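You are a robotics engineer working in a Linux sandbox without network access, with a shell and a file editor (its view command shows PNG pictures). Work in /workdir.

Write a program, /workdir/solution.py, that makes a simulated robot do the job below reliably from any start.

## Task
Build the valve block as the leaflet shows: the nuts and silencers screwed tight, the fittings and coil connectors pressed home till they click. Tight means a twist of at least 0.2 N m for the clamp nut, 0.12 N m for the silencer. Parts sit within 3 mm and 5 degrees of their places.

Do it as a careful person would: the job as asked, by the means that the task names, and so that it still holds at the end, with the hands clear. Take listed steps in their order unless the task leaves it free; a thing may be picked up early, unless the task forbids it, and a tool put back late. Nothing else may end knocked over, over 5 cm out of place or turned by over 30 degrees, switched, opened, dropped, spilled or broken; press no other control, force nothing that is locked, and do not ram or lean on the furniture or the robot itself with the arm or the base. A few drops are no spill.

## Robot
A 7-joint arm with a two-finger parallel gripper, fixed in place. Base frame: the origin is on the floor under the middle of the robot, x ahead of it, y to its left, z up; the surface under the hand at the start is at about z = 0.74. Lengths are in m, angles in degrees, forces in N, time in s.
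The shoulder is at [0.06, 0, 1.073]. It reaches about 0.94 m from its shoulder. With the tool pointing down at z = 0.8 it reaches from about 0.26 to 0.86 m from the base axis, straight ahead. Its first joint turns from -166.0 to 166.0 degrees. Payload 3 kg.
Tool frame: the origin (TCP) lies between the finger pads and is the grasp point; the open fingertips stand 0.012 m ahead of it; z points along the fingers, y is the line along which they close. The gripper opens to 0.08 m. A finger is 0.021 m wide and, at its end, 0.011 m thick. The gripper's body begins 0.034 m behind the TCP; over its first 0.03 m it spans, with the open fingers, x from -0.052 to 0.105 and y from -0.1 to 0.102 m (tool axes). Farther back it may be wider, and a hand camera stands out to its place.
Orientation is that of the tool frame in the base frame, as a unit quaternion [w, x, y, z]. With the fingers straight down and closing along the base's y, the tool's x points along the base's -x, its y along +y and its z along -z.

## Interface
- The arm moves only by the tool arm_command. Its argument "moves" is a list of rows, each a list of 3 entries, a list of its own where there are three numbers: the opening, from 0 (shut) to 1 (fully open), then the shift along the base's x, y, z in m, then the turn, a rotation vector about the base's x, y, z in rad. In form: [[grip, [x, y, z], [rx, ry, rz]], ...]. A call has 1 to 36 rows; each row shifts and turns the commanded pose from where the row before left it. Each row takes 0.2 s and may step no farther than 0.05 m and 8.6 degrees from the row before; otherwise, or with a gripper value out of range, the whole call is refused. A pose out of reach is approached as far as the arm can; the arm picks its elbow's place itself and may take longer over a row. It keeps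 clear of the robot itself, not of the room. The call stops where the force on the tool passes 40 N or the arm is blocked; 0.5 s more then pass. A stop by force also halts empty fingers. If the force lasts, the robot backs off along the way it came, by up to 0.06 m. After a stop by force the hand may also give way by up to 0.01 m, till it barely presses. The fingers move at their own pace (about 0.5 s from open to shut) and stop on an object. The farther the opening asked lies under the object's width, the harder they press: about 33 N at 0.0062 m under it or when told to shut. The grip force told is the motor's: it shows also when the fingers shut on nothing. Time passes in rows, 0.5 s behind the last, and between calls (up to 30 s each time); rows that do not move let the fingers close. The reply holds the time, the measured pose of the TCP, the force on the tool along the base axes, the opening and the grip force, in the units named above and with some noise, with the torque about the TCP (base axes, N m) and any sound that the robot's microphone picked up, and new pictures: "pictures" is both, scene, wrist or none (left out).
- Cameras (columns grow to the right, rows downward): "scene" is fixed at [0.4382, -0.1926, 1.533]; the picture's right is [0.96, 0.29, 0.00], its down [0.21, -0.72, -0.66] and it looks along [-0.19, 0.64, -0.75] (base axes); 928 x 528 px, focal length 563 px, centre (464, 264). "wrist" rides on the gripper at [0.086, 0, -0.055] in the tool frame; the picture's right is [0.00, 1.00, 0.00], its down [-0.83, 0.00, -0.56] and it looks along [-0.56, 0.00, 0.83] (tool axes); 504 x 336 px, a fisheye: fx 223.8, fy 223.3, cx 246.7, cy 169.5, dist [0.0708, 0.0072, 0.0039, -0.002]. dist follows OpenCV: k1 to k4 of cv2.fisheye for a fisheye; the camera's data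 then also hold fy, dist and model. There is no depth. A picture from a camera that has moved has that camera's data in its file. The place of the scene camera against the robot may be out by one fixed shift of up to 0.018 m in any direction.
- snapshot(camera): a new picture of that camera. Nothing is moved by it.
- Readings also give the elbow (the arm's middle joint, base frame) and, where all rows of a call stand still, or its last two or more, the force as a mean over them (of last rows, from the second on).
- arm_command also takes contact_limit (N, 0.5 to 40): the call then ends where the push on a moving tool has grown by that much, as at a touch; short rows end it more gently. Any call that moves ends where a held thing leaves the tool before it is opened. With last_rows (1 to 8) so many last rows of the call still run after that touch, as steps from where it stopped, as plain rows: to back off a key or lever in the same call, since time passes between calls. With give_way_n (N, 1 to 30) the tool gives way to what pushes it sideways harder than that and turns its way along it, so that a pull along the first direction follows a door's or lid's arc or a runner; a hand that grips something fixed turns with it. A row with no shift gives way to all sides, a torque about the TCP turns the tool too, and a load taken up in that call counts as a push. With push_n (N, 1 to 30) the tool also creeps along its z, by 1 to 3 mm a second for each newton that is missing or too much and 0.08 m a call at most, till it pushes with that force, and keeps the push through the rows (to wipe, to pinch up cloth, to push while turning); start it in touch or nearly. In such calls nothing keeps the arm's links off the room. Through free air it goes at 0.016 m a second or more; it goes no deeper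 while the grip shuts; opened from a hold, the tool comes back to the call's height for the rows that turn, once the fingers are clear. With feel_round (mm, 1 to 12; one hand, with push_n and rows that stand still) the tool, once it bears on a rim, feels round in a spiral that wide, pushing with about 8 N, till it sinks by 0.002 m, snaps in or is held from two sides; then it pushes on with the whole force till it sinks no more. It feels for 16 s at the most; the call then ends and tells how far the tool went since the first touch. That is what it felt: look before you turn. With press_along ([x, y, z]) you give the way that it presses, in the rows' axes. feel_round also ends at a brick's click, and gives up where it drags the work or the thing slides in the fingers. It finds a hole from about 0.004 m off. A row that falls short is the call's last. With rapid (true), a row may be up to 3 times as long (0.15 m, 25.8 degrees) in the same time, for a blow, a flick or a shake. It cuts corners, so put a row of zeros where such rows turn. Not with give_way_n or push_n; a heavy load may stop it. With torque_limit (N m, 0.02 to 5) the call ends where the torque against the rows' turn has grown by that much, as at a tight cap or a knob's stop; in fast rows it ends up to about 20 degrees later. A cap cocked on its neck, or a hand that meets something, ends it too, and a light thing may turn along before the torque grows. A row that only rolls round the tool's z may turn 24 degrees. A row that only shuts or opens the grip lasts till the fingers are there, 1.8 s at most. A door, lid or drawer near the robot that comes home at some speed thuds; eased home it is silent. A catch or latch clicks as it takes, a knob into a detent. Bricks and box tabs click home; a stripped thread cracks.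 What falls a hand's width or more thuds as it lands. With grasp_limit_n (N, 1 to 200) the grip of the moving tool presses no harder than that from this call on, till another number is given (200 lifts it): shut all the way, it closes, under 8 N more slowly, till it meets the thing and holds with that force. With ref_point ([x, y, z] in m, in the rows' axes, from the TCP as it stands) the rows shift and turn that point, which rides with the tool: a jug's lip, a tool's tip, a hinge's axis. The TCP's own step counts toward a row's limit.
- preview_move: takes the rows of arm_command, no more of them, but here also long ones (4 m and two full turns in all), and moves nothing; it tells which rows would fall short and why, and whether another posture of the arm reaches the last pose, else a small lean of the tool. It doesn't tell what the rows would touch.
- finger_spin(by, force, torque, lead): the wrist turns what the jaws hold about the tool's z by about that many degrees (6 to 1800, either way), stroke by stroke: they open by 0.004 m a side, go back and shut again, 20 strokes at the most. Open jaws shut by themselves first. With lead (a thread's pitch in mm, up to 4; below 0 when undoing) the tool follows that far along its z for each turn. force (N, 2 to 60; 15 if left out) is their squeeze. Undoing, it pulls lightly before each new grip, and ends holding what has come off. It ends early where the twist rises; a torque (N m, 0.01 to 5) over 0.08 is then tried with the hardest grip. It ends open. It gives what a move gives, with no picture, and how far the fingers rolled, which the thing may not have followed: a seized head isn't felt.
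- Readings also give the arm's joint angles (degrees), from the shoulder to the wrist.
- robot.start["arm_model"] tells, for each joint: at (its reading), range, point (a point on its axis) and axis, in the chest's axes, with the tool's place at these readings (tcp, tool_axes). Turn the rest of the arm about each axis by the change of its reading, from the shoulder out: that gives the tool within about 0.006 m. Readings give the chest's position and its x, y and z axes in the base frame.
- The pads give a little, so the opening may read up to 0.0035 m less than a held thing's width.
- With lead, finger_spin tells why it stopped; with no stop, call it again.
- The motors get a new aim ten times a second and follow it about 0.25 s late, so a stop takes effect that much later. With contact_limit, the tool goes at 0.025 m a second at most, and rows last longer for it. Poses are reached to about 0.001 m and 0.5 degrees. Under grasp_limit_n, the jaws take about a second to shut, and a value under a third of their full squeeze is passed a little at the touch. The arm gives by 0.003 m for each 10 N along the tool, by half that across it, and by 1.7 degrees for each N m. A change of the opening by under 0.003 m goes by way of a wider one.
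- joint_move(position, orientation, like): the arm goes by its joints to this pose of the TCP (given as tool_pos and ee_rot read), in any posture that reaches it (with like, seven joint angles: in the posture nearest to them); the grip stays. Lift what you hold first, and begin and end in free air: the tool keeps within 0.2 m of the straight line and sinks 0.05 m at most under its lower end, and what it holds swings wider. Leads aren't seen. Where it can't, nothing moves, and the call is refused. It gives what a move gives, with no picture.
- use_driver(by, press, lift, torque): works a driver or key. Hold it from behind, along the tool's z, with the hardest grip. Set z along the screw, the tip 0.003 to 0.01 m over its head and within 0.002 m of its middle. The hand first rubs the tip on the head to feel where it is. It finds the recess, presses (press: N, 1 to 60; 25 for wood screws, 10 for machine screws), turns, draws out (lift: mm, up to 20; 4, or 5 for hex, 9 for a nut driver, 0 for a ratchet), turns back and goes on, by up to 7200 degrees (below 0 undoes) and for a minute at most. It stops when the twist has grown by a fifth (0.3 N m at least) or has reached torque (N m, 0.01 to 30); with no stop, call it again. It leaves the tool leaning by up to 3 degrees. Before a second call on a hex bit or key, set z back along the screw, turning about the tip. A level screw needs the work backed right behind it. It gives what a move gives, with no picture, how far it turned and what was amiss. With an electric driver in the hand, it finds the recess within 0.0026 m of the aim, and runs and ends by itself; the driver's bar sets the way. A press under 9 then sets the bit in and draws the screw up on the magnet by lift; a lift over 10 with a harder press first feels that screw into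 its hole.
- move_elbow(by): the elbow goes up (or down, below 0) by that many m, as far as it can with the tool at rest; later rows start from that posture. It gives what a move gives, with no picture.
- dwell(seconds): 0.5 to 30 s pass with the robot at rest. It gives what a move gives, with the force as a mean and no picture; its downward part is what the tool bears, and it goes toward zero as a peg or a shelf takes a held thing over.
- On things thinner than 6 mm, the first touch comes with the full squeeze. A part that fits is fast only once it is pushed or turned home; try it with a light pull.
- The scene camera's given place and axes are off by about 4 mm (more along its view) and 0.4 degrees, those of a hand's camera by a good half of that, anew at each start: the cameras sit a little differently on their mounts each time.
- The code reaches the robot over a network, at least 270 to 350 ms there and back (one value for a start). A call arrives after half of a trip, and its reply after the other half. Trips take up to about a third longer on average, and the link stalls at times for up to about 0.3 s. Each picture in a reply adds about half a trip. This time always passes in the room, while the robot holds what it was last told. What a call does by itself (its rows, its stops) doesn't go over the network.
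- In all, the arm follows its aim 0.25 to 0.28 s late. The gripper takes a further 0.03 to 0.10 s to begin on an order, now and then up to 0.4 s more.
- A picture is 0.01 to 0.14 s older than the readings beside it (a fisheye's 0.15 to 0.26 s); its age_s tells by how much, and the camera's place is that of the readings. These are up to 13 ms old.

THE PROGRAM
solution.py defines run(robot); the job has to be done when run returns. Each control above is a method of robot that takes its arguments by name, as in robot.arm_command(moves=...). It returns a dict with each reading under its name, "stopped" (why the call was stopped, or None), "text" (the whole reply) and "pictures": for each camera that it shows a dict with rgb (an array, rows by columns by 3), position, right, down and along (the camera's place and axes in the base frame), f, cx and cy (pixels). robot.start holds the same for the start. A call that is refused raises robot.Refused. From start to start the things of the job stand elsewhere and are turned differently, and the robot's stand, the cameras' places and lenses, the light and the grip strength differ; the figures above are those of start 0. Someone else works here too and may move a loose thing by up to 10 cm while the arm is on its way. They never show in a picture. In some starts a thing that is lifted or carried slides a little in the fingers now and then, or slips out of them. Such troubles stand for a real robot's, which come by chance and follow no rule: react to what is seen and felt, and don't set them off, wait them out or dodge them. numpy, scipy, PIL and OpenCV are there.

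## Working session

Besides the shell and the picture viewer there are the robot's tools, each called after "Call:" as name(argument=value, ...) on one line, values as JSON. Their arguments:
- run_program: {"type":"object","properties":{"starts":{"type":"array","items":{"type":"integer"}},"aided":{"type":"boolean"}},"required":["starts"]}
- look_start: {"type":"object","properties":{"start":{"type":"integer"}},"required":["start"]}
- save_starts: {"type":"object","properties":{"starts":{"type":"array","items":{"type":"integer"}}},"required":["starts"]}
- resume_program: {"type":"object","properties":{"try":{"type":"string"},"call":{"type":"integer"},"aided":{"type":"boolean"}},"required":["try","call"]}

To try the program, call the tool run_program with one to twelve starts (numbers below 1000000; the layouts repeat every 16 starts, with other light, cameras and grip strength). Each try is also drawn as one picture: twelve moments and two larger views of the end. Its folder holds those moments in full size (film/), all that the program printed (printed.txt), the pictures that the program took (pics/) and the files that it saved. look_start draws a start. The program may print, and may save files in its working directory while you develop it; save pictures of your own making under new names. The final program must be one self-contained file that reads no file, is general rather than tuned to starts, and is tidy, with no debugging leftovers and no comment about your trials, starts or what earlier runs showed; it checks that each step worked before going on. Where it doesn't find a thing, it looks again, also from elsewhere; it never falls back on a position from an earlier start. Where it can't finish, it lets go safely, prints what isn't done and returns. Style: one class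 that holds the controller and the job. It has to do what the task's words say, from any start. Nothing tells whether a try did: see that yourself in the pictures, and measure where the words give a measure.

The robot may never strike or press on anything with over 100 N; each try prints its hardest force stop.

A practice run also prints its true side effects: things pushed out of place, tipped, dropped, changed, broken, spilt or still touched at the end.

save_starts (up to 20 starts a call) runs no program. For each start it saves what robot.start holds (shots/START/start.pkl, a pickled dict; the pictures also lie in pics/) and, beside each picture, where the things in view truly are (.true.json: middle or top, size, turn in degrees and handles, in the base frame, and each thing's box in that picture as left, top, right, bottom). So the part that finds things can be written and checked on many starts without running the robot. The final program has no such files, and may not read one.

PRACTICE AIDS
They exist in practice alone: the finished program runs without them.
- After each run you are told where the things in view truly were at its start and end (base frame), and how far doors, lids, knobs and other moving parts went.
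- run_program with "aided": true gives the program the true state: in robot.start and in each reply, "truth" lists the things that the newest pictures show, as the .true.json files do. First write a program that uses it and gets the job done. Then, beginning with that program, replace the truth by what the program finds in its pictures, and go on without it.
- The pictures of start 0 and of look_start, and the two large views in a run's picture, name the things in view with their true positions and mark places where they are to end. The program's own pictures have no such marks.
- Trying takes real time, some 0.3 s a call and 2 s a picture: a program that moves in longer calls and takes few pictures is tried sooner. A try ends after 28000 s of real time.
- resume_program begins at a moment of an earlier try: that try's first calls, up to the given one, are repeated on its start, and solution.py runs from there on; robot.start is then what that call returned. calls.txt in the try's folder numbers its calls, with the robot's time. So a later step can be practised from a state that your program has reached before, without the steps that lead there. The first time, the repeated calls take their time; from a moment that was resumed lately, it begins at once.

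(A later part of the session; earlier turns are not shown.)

Call:
run_program(starts=[502,503,504,505,506,507,509,511,512,513,514,515])

```text
start 502: the program ran to its end; ended at 1575 s after 434 calls; force stops 0; side effects: vb silencer on the floor; picture: runs/042_start502/film.png
truly, at the start (base frame, m): solenoid valve middle [0.702, 0.445, 0.763], turned 7.0 degrees; solenoid valve middle [0.577, 0.382, 0.763], turned -167.0 degrees; blanking block middle [0.79, 0.261, 0.753], turned -98.0 degrees; solenoid valve middle [0.725, 0.31, 0.763], turned -18.0 degrees; clamp bar middle [0.694, 0.154, 0.745], turned -89.0 degrees; clamp nut middle [0.813, 0.047, 0.748], turned 73.0 degrees; clamp nut middle [0.792, -0.097, 0.748], turned 99.0 degrees; silencer middle [0.722, -0.065, 0.763], turned -2.0 degrees; silencer middle [0.597, -0.163, 0.763], turned -82.0 degrees; push-in fitting middle [0.502, -0.153, 0.756], turned 116.0 degrees; push-in fitting middle [0.509, -0.011, 0.756], turned -90.0 degrees; push-in fitting middle [0.508, 0.088, 0.756], turned 78.0 degrees; coil connector middle [0.787, 0.193, 0.753], turned 44.0 degrees; coil connector middle [0.771, 0.372, 0.753], turned 114.0 degrees; coil connector middle [0.816, 0.411, 0.753], turned 42.0 degrees; valve manifold middle [0.59, 0.165, 0.78], turned -90.0 degrees
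truly, at the end (base frame, m): solenoid valve middle [0.702, 0.445, 0.763], turned 7.0 degrees; solenoid valve middle [0.577, 0.382, 0.763], turned -167.0 degrees; blanking block middle [0.79, 0.261, 0.753], turned -98.0 degrees; clamp bar middle [0.694, 0.154, 0.745], turned -89.0 degrees; clamp nut middle [0.813, 0.047, 0.748], turned 73.0 degrees; clamp nut middle [0.792, -0.097, 0.748], turned 99.0 degrees; silencer middle [0.684, 0.457, 0.013], turned -150.0 degrees; silencer middle [0.561, 0.286, 0.787], turned -12.0 degrees; push-in fitting middle [0.502, -0.153, 0.756], turned 116.0 degrees; push-in fitting middle [0.509, -0.011, 0.756], turned -90.0 degrees; push-in fitting middle [0.508, 0.088, 0.756], turned 78.0 degrees; coil connector middle [0.787, 0.193, 0.753], turned 44.0 degrees; coil connector middle [0.816, 0.411, 0.753], turned 42.0 degrees; parts holder middle [0.615, -0.08, 0.748], turned -90.0 degrees; valve manifold middle [0.59, 0.164, 0.78], turned -90.0 degrees; wooden rest middle [0.725, 0.145, 0.746], turned -90.0 degrees
Setback: the silencer is not where it was.
Setback: a part is missing.
Setback: a part is missing.
Setback: a part is missing.
Setback: a part is missing.
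Setback: a part is missing.
Setback: a part is missing.
Setback: a part is missing.
Setback: a part is missing.
Setback: a part is missing.
Setback: a part is missing.
Not done: silencer not fitted, fitting not fitted, fitting not fitted, fitting not fitted, blue valve not fitted, green valve not fitted, blanking block not fitted, red valve not fitted, clamp bar not fitted, nut not fitted, nut not fitted, connector not fitted, connector not fitted, connector not fitted.

start 503: the program ran to its end; ended at 1524 s after 545 calls; force stops 0; side effects: vb fitting on the floor; picture: runs/042_start503/film.png
truly, at the start (base frame, m): solenoid valve middle [0.155, 0.612, 0.763], turned 72.0 degrees; solenoid valve middle [0.275, 0.674, 0.763], turned -11.0 degrees; blanking block middle [0.188, 0.705, 0.753], turned -26.0 degrees; solenoid valve middle [0.066, 0.609, 0.763], turned 15.0 degrees; clamp bar middle [0.408, 0.456, 0.757], turned 138.0 degrees; clamp nut middle [0.51, 0.476, 0.748], turned -88.0 degrees; clamp nut middle [0.352, 0.654, 0.748], turned -59.0 degrees; silencer middle [0.45, 0.582, 0.763], turned -46.0 degrees; silencer middle [0.315, 0.249, 0.763], turned -158.0 degrees; push-in fitting middle [0.476, 0.515, 0.756], turned 77.0 degrees; push-in fitting middle [0.45, 0.16, 0.762], turned 25.0 degrees; push-in fitting middle [0.517, 0.347, 0.756], turned 45.0 degrees; coil connector middle [0.233, 0.587, 0.753], turned 99.0 degrees; coil connector middle [0.008, 0.58, 0.753], turned 159.0 degrees; coil connector middle [0.202, 0.807, 0.753], turned 146.0 degrees; valve manifold middle [0.265, 0.428, 0.78], turned -45.0 degrees
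truly, at the end (base frame, m): solenoid valve middle [0.155, 0.612, 0.763], turned 72.0 degrees; solenoid valve middle [0.275, 0.674, 0.763], turned -11.0 degrees; blanking block middle [0.188, 0.705, 0.753], turned -26.0 degrees; solenoid valve middle [0.066, 0.609, 0.763], turned 15.0 degrees; clamp bar middle [0.408, 0.456, 0.757], turned 138.0 degrees; clamp nut middle [0.51, 0.476, 0.748], turned -88.0 degrees; clamp nut middle [0.352, 0.654, 0.748], turned -59.0 degrees; silencer middle [0.158, 0.493, 0.787], turned 79.0 degrees; silencer middle [0.331, 0.32, 0.787], turned -169.0 degrees; push-in fitting middle [0.203, 0.441, 0.777], turned 106.0 degrees; push-in fitting middle [0.229, 0.416, 0.777], turned 79.0 degrees; coil connector middle [0.233, 0.587, 0.753], turned 99.0 degrees; coil connector middle [0.008, 0.58, 0.753], turned 159.0 degrees; coil connector middle [0.202, 0.807, 0.753], turned 146.0 degrees; wooden rest middle [0.375, 0.509, 0.746], turned -45.0 degrees; parts holder middle [0.464, 0.244, 0.748], turned -46.0 degrees
Setback: the silencer is not where it was.
Setback: the fitting is not where it was.
Setback: a part is missing.
Setback: a part is missing.
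Setback: no way to take hold of the fitting.
Setback: no way to take hold of the fitting.
Setback: no way to take hold of the fitting.
Setback: no way to take hold of the fitting.
Setback: no way to take hold of the fitting.
Setback: no way to take hold of the fitting.
Setback: no way to take hold of the fitting.
Not done: fitting not fitted, blue valve not fitted, green valve not fitted, blanking block not fitted, red valve not fitted, clamp bar not fitted, nut not fitted, nut not fitted, connector not fitted, connector not fitted, connector not fitted.

start 504: the program ran to its end; ended at 1182 s after 620 calls; force stops 0; side effects: none; picture: runs/042_start504/film.png
truly, at the start (base frame, m): solenoid valve middle [0.172, 0.558, 0.763], turned 140.0 degrees; solenoid valve middle [0.133, 0.625, 0.763], turned -50.0 degrees; blanking block middle [0.321, 0.819, 0.753], turned 48.0 degrees; solenoid valve middle [0.361, 0.618, 0.763], turned -55.0 degrees; clamp bar middle [0.452, 0.459, 0.755], turned 114.0 degrees; clamp nut middle [0.46, 0.566, 0.748], turned 111.0 degrees; clamp nut middle [0.62, 0.29, 0.748], turned 153.0 degrees; silencer middle [0.441, 0.132, 0.763], turned 3.0 degrees; silencer middle [0.582, 0.385, 0.763], turned -38.0 degrees; push-in fitting middle [0.449, 0.298, 0.756], turned 149.0 degrees; push-in fitting middle [0.375, 0.204, 0.756], turned 77.0 degrees; push-in fitting middle [0.277, 0.536, 0.756], turned 16.0 degrees; coil connector middle [0.263, 0.665, 0.753], turned -133.0 degrees; coil connector middle [0.064, 0.578, 0.753], turned 101.0 degrees; coil connector middle [0.305, 0.578, 0.753], turned -164.0 degrees; valve manifold middle [0.301, 0.392, 0.78], turned -45.0 degrees
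truly, at the end (base frame, m): solenoid valve middle [0.274, 0.442, 0.794], turned -46.0 degrees; solenoid valve middle [0.299, 0.416, 0.794], turned -45.0 degrees; blanking block middle [0.324, 0.391, 0.784], turned 135.0 degrees; solenoid valve middle [0.35, 0.365, 0.794], turned -45.0 degrees; clamp bar middle [0.307, 0.399, 0.802], turned -45.0 degrees; clamp nut middle [0.239, 0.467, 0.815], turned 160.0 degrees; clamp nut middle [0.375, 0.331, 0.815], turned 151.0 degrees; silencer middle [0.365, 0.285, 0.787], turned 31.0 degrees; silencer middle [0.193, 0.458, 0.787], turned 56.0 degrees; push-in fitting middle [0.314, 0.33, 0.777], turned 178.0 degrees; push-in fitting middle [0.238, 0.406, 0.777], turned 103.0 degrees; push-in fitting middle [0.263, 0.381, 0.777], turned -86.0 degrees; coil connector middle [0.311, 0.428, 0.825], turned -135.0 degrees; coil connector middle [0.362, 0.377, 0.825], turned 135.0 degrees; coil connector middle [0.286, 0.453, 0.825], turned -135.0 degrees; valve manifold middle [0.3, 0.392, 0.78], turned -45.0 degrees
The valve block is built.

start 505: the program ran to its end; ended at 1285 s after 608 calls; force stops 0; side effects: none; picture: runs/042_start505/film.png
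truly, at the start (base frame, m): solenoid valve middle [0.5, 0.583, 0.763], turned 177.0 degrees; solenoid valve middle [0.542, 0.384, 0.763], turned -114.0 degrees; blanking block middle [0.572, 0.521, 0.753], turned 41.0 degrees; solenoid valve middle [0.283, 0.471, 0.763], turned 129.0 degrees; clamp bar middle [0.456, 0.276, 0.757], turned -91.0 degrees; clamp nut middle [0.551, 0.081, 0.748], turned -152.0 degrees; clamp nut middle [0.508, 0.16, 0.748], turned 161.0 degrees; silencer middle [0.5, -0.014, 0.763], turned 34.0 degrees; silencer middle [0.632, -0.028, 0.763], turned -116.0 degrees; push-in fitting middle [0.546, 0.228, 0.756], turned 67.0 degrees; push-in fitting middle [0.234, 0.097, 0.756], turned 4.0 degrees; push-in fitting middle [0.529, 0.337, 0.756], turned -32.0 degrees; coil connector middle [0.375, 0.562, 0.753], turned -92.0 degrees; coil connector middle [0.511, 0.271, 0.753], turned -17.0 degrees; coil connector middle [0.351, 0.487, 0.753], turned -33.0 degrees; wooden rest middle [0.456, 0.276, 0.746], turned -91.0 degrees
truly, at the end (base frame, m): solenoid valve middle [0.355, 0.318, 0.794], turned -90.0 degrees; solenoid valve middle [0.355, 0.282, 0.794], turned -90.0 degrees; blanking block middle [0.354, 0.246, 0.784], turned 90.0 degrees; solenoid valve middle [0.355, 0.21, 0.794], turned -90.0 degrees; clamp bar middle [0.349, 0.264, 0.802], turned 90.0 degrees; clamp nut middle [0.348, 0.168, 0.815], turned -124.0 degrees; clamp nut middle [0.349, 0.36, 0.815], turned 146.0 degrees; silencer middle [0.31, 0.386, 0.787], turned 128.0 degrees; silencer middle [0.309, 0.142, 0.787], turned 40.0 degrees; push-in fitting middle [0.305, 0.282, 0.777], turned 150.0 degrees; push-in fitting middle [0.304, 0.21, 0.777], turned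 37.0 degrees; push-in fitting middle [0.305, 0.318, 0.777], turned -44.0 degrees; coil connector middle [0.372, 0.282, 0.825], turned -90.0 degrees; coil connector middle [0.372, 0.318, 0.825], turned 0.0 degrees; coil connector middle [0.372, 0.21, 0.825], turned 180.0 degrees; valve manifold middle [0.339, 0.264, 0.78], turned -90.0 degrees
The valve block is built.

start 506: the program ran to its end; ended at 1232 s after 615 calls; force stops 0; side effects: none; picture: runs/042_start506/film.png
truly, at the start (base frame, m): solenoid valve middle [0.386, 0.752, 0.763], turned 30.0 degrees; solenoid valve middle [0.31, 0.668, 0.763], turned -36.0 degrees; blanking block middle [0.461, 0.626, 0.753], turned 94.0 degrees; solenoid valve middle [0.173, 0.566, 0.763], turned 52.0 degrees; clamp bar middle [0.512, 0.479, 0.757], turned -47.0 degrees; clamp nut middle [0.391, 0.608, 0.748], turned 146.0 degrees; clamp nut middle [0.684, 0.362, 0.748], turned 0.0 degrees; silencer middle [0.606, 0.466, 0.763], turned 77.0 degrees; silencer middle [0.724, 0.4, 0.763], turned 101.0 degrees; push-in fitting middle [0.687, 0.454, 0.756], turned 160.0 degrees; push-in fitting middle [0.53, 0.202, 0.756], turned 77.0 degrees; push-in fitting middle [0.558, 0.175, 0.756], turned -8.0 degrees; coil connector middle [0.522, 0.597, 0.753], turned -45.0 degrees; coil connector middle [0.402, 0.673, 0.753], turned 166.0 degrees; coil connector middle [0.28, 0.585, 0.753], turned 147.0 degrees; valve manifold middle [0.407, 0.428, 0.78], turned -45.0 degrees
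truly, at the end (base frame, m): solenoid valve middle [0.38, 0.477, 0.794], turned -45.0 degrees; solenoid valve middle [0.405, 0.451, 0.794], turned -45.0 degrees; blanking block middle [0.431, 0.426, 0.784], turned 135.0 degrees; solenoid valve middle [0.456, 0.4, 0.794], turned -45.0 degrees; clamp bar middle [0.414, 0.434, 0.802], turned -45.0 degrees; clamp nut middle [0.481, 0.366, 0.815], turned 112.0 degrees; clamp nut middle [0.346, 0.502, 0.815], turned 3.0 degrees; silencer middle [0.472, 0.32, 0.787], turned 77.0 degrees; silencer middle [0.3, 0.493, 0.787], turned -155.0 degrees; push-in fitting middle [0.37, 0.416, 0.777], turned 169.0 degrees; push-in fitting middle [0.421, 0.365, 0.777], turned 168.0 degrees; push-in fitting middle [0.344, 0.441, 0.777], turned 4.0 degrees; coil connector middle [0.417, 0.463, 0.825], turned 45.0 degrees; coil connector middle [0.392, 0.489, 0.825], turned -135.0 degrees; coil connector middle [0.468, 0.412, 0.825], turned -45.0 degrees; valve manifold middle [0.406, 0.427, 0.78], turned -45.0 degrees
The valve block is built.

start 507: the program ran to its end; ended at 1419 s after 728 calls; force stops 0; side effects: none; picture: runs/042_start507/film.png
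truly, at the start (base frame, m): solenoid valve middle [0.267, 0.667, 0.763], turned 122.0 degrees; solenoid valve middle [0.189, 0.687, 0.763], turned 97.0 degrees; blanking block middle [0.223, 0.588, 0.753], turned -176.0 degrees; solenoid valve middle [0.134, 0.657, 0.763], turned 47.0 degrees; clamp bar middle [0.467, 0.586, 0.751], turned -85.0 degrees; clamp nut middle [0.318, 0.383, 0.748], turned -57.0 degrees; clamp nut middle [0.647, 0.401, 0.748], turned 45.0 degrees; silencer middle [0.619, 0.552, 0.763], turned 165.0 degrees; silencer middle [0.473, 0.235, 0.752], turned 130.0 degrees; push-in fitting middle [0.409, 0.308, 0.756], turned -29.0 degrees; push-in fitting middle [0.5, 0.459, 0.756], turned 11.0 degrees; push-in fitting middle [0.661, 0.278, 0.756], turned 175.0 degrees; coil connector middle [0.323, 0.715, 0.753], turned 152.0 degrees; coil connector middle [0.264, 0.438, 0.753], turned -90.0 degrees; coil connector middle [0.366, 0.809, 0.753], turned -121.0 degrees; parts holder middle [0.573, 0.295, 0.748], turned -47.0 degrees
truly, at the end (base frame, m): solenoid valve middle [0.346, 0.511, 0.794], turned -46.0 degrees; solenoid valve middle [0.372, 0.485, 0.794], turned -46.0 degrees; blanking block middle [0.397, 0.459, 0.784], turned 135.0 degrees; solenoid valve middle [0.422, 0.434, 0.794], turned -45.0 degrees; clamp bar middle [0.381, 0.468, 0.802], turned -45.0 degrees; clamp nut middle [0.312, 0.536, 0.815], turned -24.0 degrees; clamp nut middle [0.447, 0.4, 0.815], turned 23.0 degrees; silencer middle [0.266, 0.527, 0.787], turned -66.0 degrees; push-in fitting middle [0.336, 0.45, 0.777], turned -136.0 degrees; push-in fitting middle [0.387, 0.399, 0.777], turned -50.0 degrees; push-in fitting middle [0.311, 0.475, 0.777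], turned 158.0 degrees; coil connector middle [0.359, 0.523, 0.825], turned 134.0 degrees; coil connector middle [0.384, 0.497, 0.825], turned -45.0 degrees; coil connector middle [0.434, 0.446, 0.825], turned -135.0 degrees; valve manifold middle [0.373, 0.461, 0.78], turned -45.0 degrees; wooden rest middle [0.48, 0.544, 0.746], turned -45.0 degrees
The valve block is built.

start 509: the program ran to its end; ended at 1270 s after 628 calls; force stops 0; side effects: none; picture: runs/042_start509/film.png
truly, at the start (base frame, m): solenoid valve middle [0.282, 0.838, 0.763], turned 39.0 degrees; solenoid valve middle [0.033, 0.685, 0.763], turned -178.0 degrees; blanking block middle [0.131, 0.724, 0.753], turned 9.0 degrees; solenoid valve middle [0.296, 0.714, 0.763], turned -72.0 degrees; clamp bar middle [0.399, 0.595, 0.757], turned -50.0 degrees; clamp nut middle [0.267, 0.642, 0.748], turned -41.0 degrees; clamp nut middle [0.54, 0.511, 0.748], turned -142.0 degrees; silencer middle [0.605, 0.456, 0.763], turned 40.0 degrees; silencer middle [0.43, 0.47, 0.763], turned -15.0 degrees; push-in fitting middle [0.324, 0.573, 0.756], turned -26.0 degrees; push-in fitting middle [0.309, 0.335, 0.756], turned -13.0 degrees; push-in fitting middle [0.428, 0.241, 0.756], turned -59.0 degrees; coil connector middle [0.18, 0.809, 0.753], turned 104.0 degrees; coil connector middle [0.152, 0.651, 0.753], turned -30.0 degrees; coil connector middle [0.267, 0.761, 0.753], turned 70.0 degrees; parts holder middle [0.456, 0.343, 0.748], turned -45.0 degrees
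truly, at the end (base frame, m): solenoid valve middle [0.24, 0.547, 0.794], turned -45.0 degrees; solenoid valve middle [0.265, 0.52, 0.794], turned -46.0 degrees; blanking block middle [0.291, 0.495, 0.784], turned -46.0 degrees; solenoid valve middle [0.316, 0.469, 0.794], turned -45.0 degrees; clamp bar middle [0.274, 0.503, 0.802], turned -45.0 degrees; clamp nut middle [0.341, 0.435, 0.815], turned -171.0 degrees; clamp nut middle [0.206, 0.572, 0.815], turned -148.0 degrees; silencer middle [0.16, 0.563, 0.787], turned 135.0 degrees; silencer middle [0.332, 0.39, 0.787], turned 163.0 degrees; push-in fitting middle [0.23, 0.485, 0.777], turned 59.0 degrees; push-in fitting middle [0.28, 0.434, 0.777], turned 148.0 degrees; push-in fitting middle [0.204, 0.511, 0.777], turned -7.0 degrees; coil connector middle [0.277, 0.532, 0.825], turned 134.0 degrees; coil connector middle [0.328, 0.481, 0.825], turned -45.0 degrees; coil connector middle [0.252, 0.559, 0.825], turned 44.0 degrees; valve manifold middle [0.267, 0.497, 0.78], turned -45.0 degrees
Setback: the fitting slipped out of the fingers.
The valve block is built.

start 511: the program ran to its end; ended at 1197 s after 613 calls; force stops 0; side effects: none; picture: runs/042_start511/film.png
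truly, at the start (base frame, m): solenoid valve middle [0.314, 0.538, 0.763], turned -17.0 degrees; solenoid valve middle [0.132, 0.525, 0.763], turned 113.0 degrees; blanking block middle [0.417, 0.596, 0.753], turned -96.0 degrees; solenoid valve middle [0.58, 0.48, 0.763], turned -116.0 degrees; clamp bar middle [0.526, 0.429, 0.757], turned -48.0 degrees; clamp nut middle [0.695, 0.402, 0.748], turned 67.0 degrees; clamp nut middle [0.477, 0.164, 0.748], turned -85.0 degrees; silencer middle [0.723, 0.294, 0.763], turned 58.0 degrees; silencer middle [0.669, 0.326, 0.763], turned -102.0 degrees; push-in fitting middle [0.612, 0.311, 0.756], turned 104.0 degrees; push-in fitting middle [0.679, 0.181, 0.756], turned 160.0 degrees; push-in fitting middle [0.429, 0.454, 0.756], turned 158.0 degrees; coil connector middle [0.231, 0.506, 0.753], turned -109.0 degrees; coil connector middle [0.344, 0.653, 0.753], turned 69.0 degrees; coil connector middle [0.53, 0.554, 0.753], turned -70.0 degrees; parts holder middle [0.598, 0.201, 0.748], turned -45.0 degrees
truly, at the end (base frame, m): solenoid valve middle [0.38, 0.405, 0.794], turned -45.0 degrees; solenoid valve middle [0.405, 0.379, 0.794], turned -45.0 degrees; blanking block middle [0.431, 0.354, 0.784], turned -45.0 degrees; solenoid valve middle [0.456, 0.328, 0.794], turned -45.0 degrees; clamp bar middle [0.413, 0.362, 0.802], turned 135.0 degrees; clamp nut middle [0.346, 0.43, 0.815], turned 86.0 degrees; clamp nut middle [0.481, 0.294, 0.815], turned -110.0 degrees; silencer middle [0.3, 0.421, 0.787], turned 133.0 degrees; silencer middle [0.472, 0.248, 0.787], turned -106.0 degrees; push-in fitting middle [0.37, 0.344, 0.777], turned 120.0 degrees; push-in fitting middle [0.344, 0.369, 0.777], turned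 121.0 degrees; push-in fitting middle [0.42, 0.293, 0.777], turned 144.0 degrees; coil connector middle [0.468, 0.34, 0.825], turned 135.0 degrees; coil connector middle [0.392, 0.417, 0.825], turned 135.0 degrees; coil connector middle [0.418, 0.391, 0.825], turned 44.0 degrees; valve manifold middle [0.406, 0.355, 0.78], turned -45.0 degrees
The valve block is built.

start 512: the program ran to its end; ended at 1184 s after 610 calls; force stops 0; side effects: none; picture: runs/042_start512/film.png
truly, at the start (base frame, m): solenoid valve middle [0.059, 0.563, 0.763], turned -137.0 degrees; solenoid valve middle [0.289, 0.651, 0.763], turned -25.0 degrees; blanking block middle [0.134, 0.532, 0.753], turned 48.0 degrees; solenoid valve middle [0.296, 0.755, 0.763], turned 102.0 degrees; clamp bar middle [0.375, 0.438, 0.757], turned -45.0 degrees; clamp nut middle [0.355, 0.595, 0.748], turned -14.0 degrees; clamp nut middle [0.551, 0.291, 0.748], turned 16.0 degrees; silencer middle [0.341, 0.41, 0.763], turned 138.0 degrees; silencer middle [0.396, 0.112, 0.763], turned -16.0 degrees; push-in fitting middle [0.37, 0.375, 0.756], turned 2.0 degrees; push-in fitting middle [0.45, 0.483, 0.756], turned 162.0 degrees; push-in fitting middle [0.652, 0.311, 0.756], turned -89.0 degrees; coil connector middle [0.168, 0.602, 0.753], turned 86.0 degrees; coil connector middle [0.403, 0.525, 0.753], turned 136.0 degrees; coil connector middle [0.095, 0.642, 0.753], turned -123.0 degrees; parts holder middle [0.456, 0.202, 0.748], turned -45.0 degrees
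truly, at the end (base frame, m): solenoid valve middle [0.237, 0.405, 0.794], turned -45.0 degrees; solenoid valve middle [0.263, 0.38, 0.794], turned -45.0 degrees; blanking block middle [0.288, 0.354, 0.784], turned 135.0 degrees; solenoid valve middle [0.314, 0.329, 0.794], turned -45.0 degrees; clamp bar middle [0.271, 0.362, 0.802], turned -45.0 degrees; clamp nut middle [0.339, 0.294, 0.815], turned -12.0 degrees; clamp nut middle [0.204, 0.431, 0.815], turned 44.0 degrees; silencer middle [0.329, 0.248, 0.787], turned 148.0 degrees; silencer middle [0.158, 0.422, 0.787], turned 98.0 degrees; push-in fitting middle [0.278, 0.293, 0.777], turned 103.0 degrees; push-in fitting middle [0.227, 0.344, 0.777], turned -177.0 degrees; push-in fitting middle [0.202, 0.37, 0.777], turned -79.0 degrees; coil connector middle [0.249, 0.417, 0.825], turned 134.0 degrees; coil connector middle [0.275, 0.392, 0.825], turned -135.0 degrees; coil connector middle [0.326, 0.341, 0.825], turned -45.0 degrees; valve manifold middle [0.264, 0.355, 0.78], turned -45.0 degrees
The valve block is built.

start 513: the program ran to its end; ended at 1261 s after 644 calls; force stops 0; side effects: none; picture: runs/042_start513/film.png
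truly, at the start (base frame, m): solenoid valve middle [0.342, 0.744, 0.763], turned 51.0 degrees; solenoid valve middle [0.204, 0.577, 0.763], turned -53.0 degrees; blanking block middle [0.266, 0.65, 0.753], turned -74.0 degrees; solenoid valve middle [0.151, 0.484, 0.763], turned 119.0 degrees; clamp bar middle [0.447, 0.395, 0.754], turned 148.0 degrees; clamp nut middle [0.583, 0.307, 0.748], turned -152.0 degrees; clamp nut middle [0.321, 0.228, 0.748], turned 152.0 degrees; silencer middle [0.589, 0.135, 0.752], turned 41.0 degrees; silencer middle [0.619, 0.257, 0.763], turned 42.0 degrees; push-in fitting middle [0.468, 0.088, 0.756], turned 62.0 degrees; push-in fitting middle [0.356, 0.521, 0.756], turned -77.0 degrees; push-in fitting middle [0.566, 0.358, 0.756], turned -168.0 degrees; coil connector middle [0.078, 0.535, 0.753], turned 62.0 degrees; coil connector middle [0.141, 0.594, 0.753], turned 49.0 degrees; coil connector middle [0.369, 0.59, 0.753], turned -51.0 degrees; parts holder middle [0.511, 0.185, 0.748], turned -48.0 degrees
truly, at the end (base frame, m): solenoid valve middle [0.31, 0.406, 0.794], turned -46.0 degrees; solenoid valve middle [0.334, 0.38, 0.794], turned -45.0 degrees; blanking block middle [0.36, 0.355, 0.784], turned -45.0 degrees; solenoid valve middle [0.385, 0.329, 0.794], turned -45.0 degrees; clamp bar middle [0.343, 0.363, 0.802], turned -46.0 degrees; clamp nut middle [0.276, 0.431, 0.815], turned -145.0 degrees; clamp nut middle [0.41, 0.294, 0.815], turned 166.0 degrees; silencer middle [0.229, 0.422, 0.787], turned 123.0 degrees; silencer middle [0.401, 0.248, 0.787], turned 55.0 degrees; push-in fitting middle [0.274, 0.37, 0.777], turned 108.0 degrees; push-in fitting middle [0.299, 0.345, 0.777], turned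 -57.0 degrees; push-in fitting middle [0.349, 0.293, 0.777], turned -165.0 degrees; coil connector middle [0.397, 0.341, 0.825], turned -45.0 degrees; coil connector middle [0.347, 0.392, 0.825], turned 45.0 degrees; coil connector middle [0.322, 0.418, 0.825], turned -45.0 degrees; valve manifold middle [0.336, 0.356, 0.78], turned -45.0 degrees
The valve block is built.

start 514: the program ran to its end; ended at 1340 s after 678 calls; force stops 0; side effects: none; picture: runs/042_start514/film.png
truly, at the start (base frame, m): solenoid valve middle [0.255, 0.483, 0.763], turned -141.0 degrees; solenoid valve middle [0.255, 0.65, 0.763], turned -40.0 degrees; blanking block middle [0.195, 0.421, 0.753], turned 15.0 degrees; solenoid valve middle [0.355, 0.522, 0.763], turned -69.0 degrees; clamp bar middle [0.426, 0.382, 0.757], turned 145.0 degrees; clamp nut middle [0.611, 0.093, 0.748], turned 28.0 degrees; clamp nut middle [0.35, 0.124, 0.748], turned -99.0 degrees; silencer middle [0.596, 0.327, 0.763], turned 80.0 degrees; silencer middle [0.563, 0.267, 0.763], turned 131.0 degrees; push-in fitting middle [0.64, 0.203, 0.756], turned -110.0 degrees; push-in fitting middle [0.481, 0.456, 0.756], turned -131.0 degrees; push-in fitting middle [0.594, 0.243, 0.756], turned -153.0 degrees; coil connector middle [0.499, 0.405, 0.753], turned 71.0 degrees; coil connector middle [0.224, 0.534, 0.753], turned -142.0 degrees; coil connector middle [0.44, 0.497, 0.753], turned 11.0 degrees; parts holder middle [0.527, 0.131, 0.748], turned -45.0 degrees
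truly, at the end (base frame, m): solenoid valve middle [0.309, 0.335, 0.794], turned -45.0 degrees; solenoid valve middle [0.334, 0.31, 0.794], turned -44.0 degrees; blanking block middle [0.36, 0.284, 0.784], turned 135.0 degrees; solenoid valve middle [0.386, 0.259, 0.794], turned -45.0 degrees; clamp bar middle [0.344, 0.292, 0.802], turned 135.0 degrees; clamp nut middle [0.275, 0.361, 0.815], turned -8.0 degrees; clamp nut middle [0.411, 0.225, 0.815], turned -104.0 degrees; silencer middle [0.229, 0.351, 0.787], turned -177.0 degrees; silencer middle [0.402, 0.179, 0.787], turned 145.0 degrees; push-in fitting middle [0.274, 0.3, 0.777], turned -84.0 degrees; push-in fitting middle [0.35, 0.223, 0.777], turned -178.0 degrees; push-in fitting middle [0.299, 0.274, 0.777], turned -104.0 degrees; coil connector middle [0.398, 0.271, 0.825], turned 45.0 degrees; coil connector middle [0.321, 0.348, 0.825], turned -135.0 degrees; coil connector middle [0.346, 0.322, 0.825], turned -45.0 degrees; valve manifold middle [0.336, 0.286, 0.78], turned -45.0 degrees
Setback: the silencer is not where it was.
The valve block is built.

start 515: the program ran to its end; ended at 1336 s after 658 calls; force stops 0; side effects: none; picture: runs/042_start515/film.png
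truly, at the start (base frame, m): solenoid valve middle [0.205, 0.568, 0.763], turned 164.0 degrees; solenoid valve middle [0.178, 0.487, 0.763], turned -52.0 degrees; blanking block middle [0.255, 0.665, 0.753], turned 134.0 degrees; solenoid valve middle [0.255, 0.538, 0.763], turned -30.0 degrees; clamp bar middle [0.448, 0.462, 0.757], turned -43.0 degrees; clamp nut middle [0.601, 0.434, 0.748], turned 11.0 degrees; clamp nut middle [0.668, 0.232, 0.748], turned -126.0 degrees; silencer middle [0.596, 0.343, 0.763], turned 143.0 degrees; silencer middle [0.551, 0.365, 0.763], turned 130.0 degrees; push-in fitting middle [0.785, 0.491, 0.756], turned -150.0 degrees; push-in fitting middle [0.661, 0.344, 0.756], turned 158.0 degrees; push-in fitting middle [0.512, 0.145, 0.756], turned 98.0 degrees; coil connector middle [0.389, 0.58, 0.753], turned -79.0 degrees; coil connector middle [0.511, 0.556, 0.753], turned -8.0 degrees; coil connector middle [0.13, 0.59, 0.753], turned -89.0 degrees; valve manifold middle [0.371, 0.392, 0.78], turned -45.0 degrees
truly, at the end (base frame, m): solenoid valve middle [0.346, 0.439, 0.794], turned -45.0 degrees; solenoid valve middle [0.371, 0.414, 0.794], turned -45.0 degrees; blanking block middle [0.396, 0.388, 0.784], turned 135.0 degrees; solenoid valve middle [0.421, 0.362, 0.794], turned -45.0 degrees; clamp bar middle [0.379, 0.397, 0.802], turned 135.0 degrees; clamp nut middle [0.312, 0.465, 0.815], turned 8.0 degrees; clamp nut middle [0.447, 0.328, 0.815], turned 154.0 degrees; silencer middle [0.437, 0.282, 0.787], turned 148.0 degrees; silencer middle [0.266, 0.456, 0.787], turned 167.0 degrees; push-in fitting middle [0.386, 0.327, 0.777], turned -46.0 degrees; push-in fitting middle [0.31, 0.404, 0.777],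 turned -175.0 degrees; push-in fitting middle [0.335, 0.378, 0.777], turned 124.0 degrees; coil connector middle [0.358, 0.451, 0.825], turned -45.0 degrees; coil connector middle [0.383, 0.426, 0.825], turned 44.0 degrees; coil connector middle [0.433, 0.374, 0.825], turned -45.0 degrees; valve manifold middle [0.372, 0.389, 0.78], turned -45.0 degrees
Setback: the clamp bar is not where it was.
The valve block is built.
```

```bash
cd /workdir; cp solution.py dev/bak/solution_042.py; cp -r src dev/bak/src_042; ls runs/042_start502 runs/042_start502/film runs/042_start502/pics | head -80; head -c 3000 runs/042_start502/calls.txt
```

```text
runs/042_start502:
calls.txt
film
film.png
pics
printed.txt
solution.py

runs/042_start502/film:
00_0s.png
01_24s.png
02_88s.png
03_140s.png
04_235s.png
05_293s.png
06_399s.png
07_588s.png
08_783s.png
09_970s.png
10_1336s.png
11_1575s.png

runs/042_start502/pics:
000_scene.json
000_scene.png
000_wrist.json
000_wrist.png
001_scene.json
001_scene.png
005_wrist.json
005_wrist.png
007_wrist.json
007_wrist.png
010_wrist.json
010_wrist.png
012_wrist.json
012_wrist.png
015_wrist.json
015_wrist.png
019_wrist.json
019_wrist.png
021_wrist.json
021_wrist.png
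025_wrist.json
025_wrist.png
028_wrist.json
028_wrist.png
031_wrist.json
031_wrist.png
035_wrist.json
035_wrist.png
039_wrist.json
039_wrist.png
041_wrist.json
041_wrist.png
049_wrist.json
049_wrist.png
051_wrist.json
051_wrist.png
054_wrist.json
054_wrist.png
056_wrist.json
056_wrist.png
058_wrist.json
058_wrist.png
061_wrist.json
061_wrist.png
063_wrist.json
063_wrist.png
067_wrist.json
067_wrist.png
069_wrist.json
069_wrist.png
073_wrist.json
073_wrist.png
075_wrist.json
075_wrist.png
078_wrist.json
078_wrist.png
080_wrist.json
1 5.4 s snapshot
2 9.1 s arm_command
3 11.1 s joint_move
4 11.4 s snapshot
5 14.1 s joint_move
6 14.4 s snapshot
7 16.7 s joint_move
8 17.0 s snapshot
9 20.1 s joint_move
10 20.4 s snapshot
11 23.4 s joint_move
12 23.8 s snapshot
13 30.2 s joint_move
14 31.4 s arm_command
15 31.7 s snapshot
16 35.1 s joint_move
17 35.4 s snapshot
18 37.0 s arm_command
19 38.8 s joint_move
20 39.1 s snapshot
21 42.2 s joint_move
22 42.5 s snapshot
23 45.9 s joint_move
24 46.9 s arm_command
25 47.2 s snapshot
26 80.1 s joint_move
27 82.1 s arm_command
28 82.4 s snapshot
29 85.0 s arm_command
30 88.0 s joint_move
31 88.3 s snapshot
32 92.4 s joint_move
33 92.7 s snapshot
34 95.5 s arm_command
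35 96.5 s arm_command
36 97.5 s arm_command
37 99.3 s arm_command
38 102.1 s joint_move
39 102.4 s snapshot
40 105.2 s joint_move
41 105.5 s snapshot
42 108.5 s joint_move
43 108.8 s snapshot
44 111.1 s joint_move
45 111.4 s snapshot
46 113.9 s joint_move
47 114.2 s snapshot
48 139.5 s joint_move
49 139.8 s snapshot
50 144.9 s joint_move
51 145.2 s snapshot
52 147.7 s arm_command
53 150.4 s joint_move
54 150.7 s snapshot
55 154.4 s joint_move
56 154.7 s snapshot
57 186.1 s arm_command
58 190.2 s joint_move
59 190.6 s snapshot
60 193.5 s joint_move
61 193.8 s snapshot
62 196.2 s joint_move
63 196.5 s snapshot
64 198.8 s joint_move
65 199.1 s snapshot
66 202.4 s joint_move
67 202.7 s snapshot
68 235.0 s joint_move
69 236.4 s arm_command
70 236.7 s snapshot
71 239.7 s joint_move
72 241.1 s arm_command
73 241.4 s snapshot
74 243.1 s arm_command
75 244.9 s arm_command
76 246.2 s arm_command
77 247.6 s arm_command
78 249.7 s arm_command
79 252.8 s joint_move
80 253.1 s snapshot
81 256.7 s arm_command
82 257.0 s snapshot
83 259.4 s arm_command
84 261.5 s arm_command
85 263.5 s arm_command
86 264.6 s arm_command
87 266.1 s arm_command
88 267.9 s arm_command
89 269.4 s arm_command
90 272.1 s joint_move
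91 273.3 s arm_command
92 273.6 s snapshot
93 276.8 s arm_command
94 278.0 s arm_command
95 280.4 s arm_command
96 282.1 s arm_command
97 284.1 s arm_command
98 285.3 s arm_command
99 287.7 s arm_command
100 289.3 s arm_command
101 291.5 s arm_command
102 292.7 s arm_command
103 295.3 s arm_command
104 297.0 s arm_command
105 299.1 s arm_command
106 300.3 s arm_command
107 302.7 s arm_command
108 304.4 s arm_command
109 306.4 s arm_command
110 307.6 s arm_command
111 310.0 s arm_command
112 311.6 s arm_command
113 313.6 s arm_command
114 314.9 s arm_command
115 317.3 s arm_command
116 319.2 s arm_command
117 321.4 s arm_command
118 322.6 s arm_command
119 325.0 s arm_command
120 326.4 s arm_command
121 328.4 s arm_command
122 329.6 s arm_command
123 332.1 s arm_command
124 333.6 s arm_command
125 335.6 s arm_command
126 336.8 s arm_command
127 339.2 s arm_command
128 341.4 s arm_command
129 342.8 s arm_command
130 345.0 s arm_command
131 347.0 s arm_command
132 348.2 s arm_command
133 349.8 s arm_command
134 351.0 s arm_command
135 352.8 s arm_command
136 354.4 s arm_command
137 355.6 s a
```

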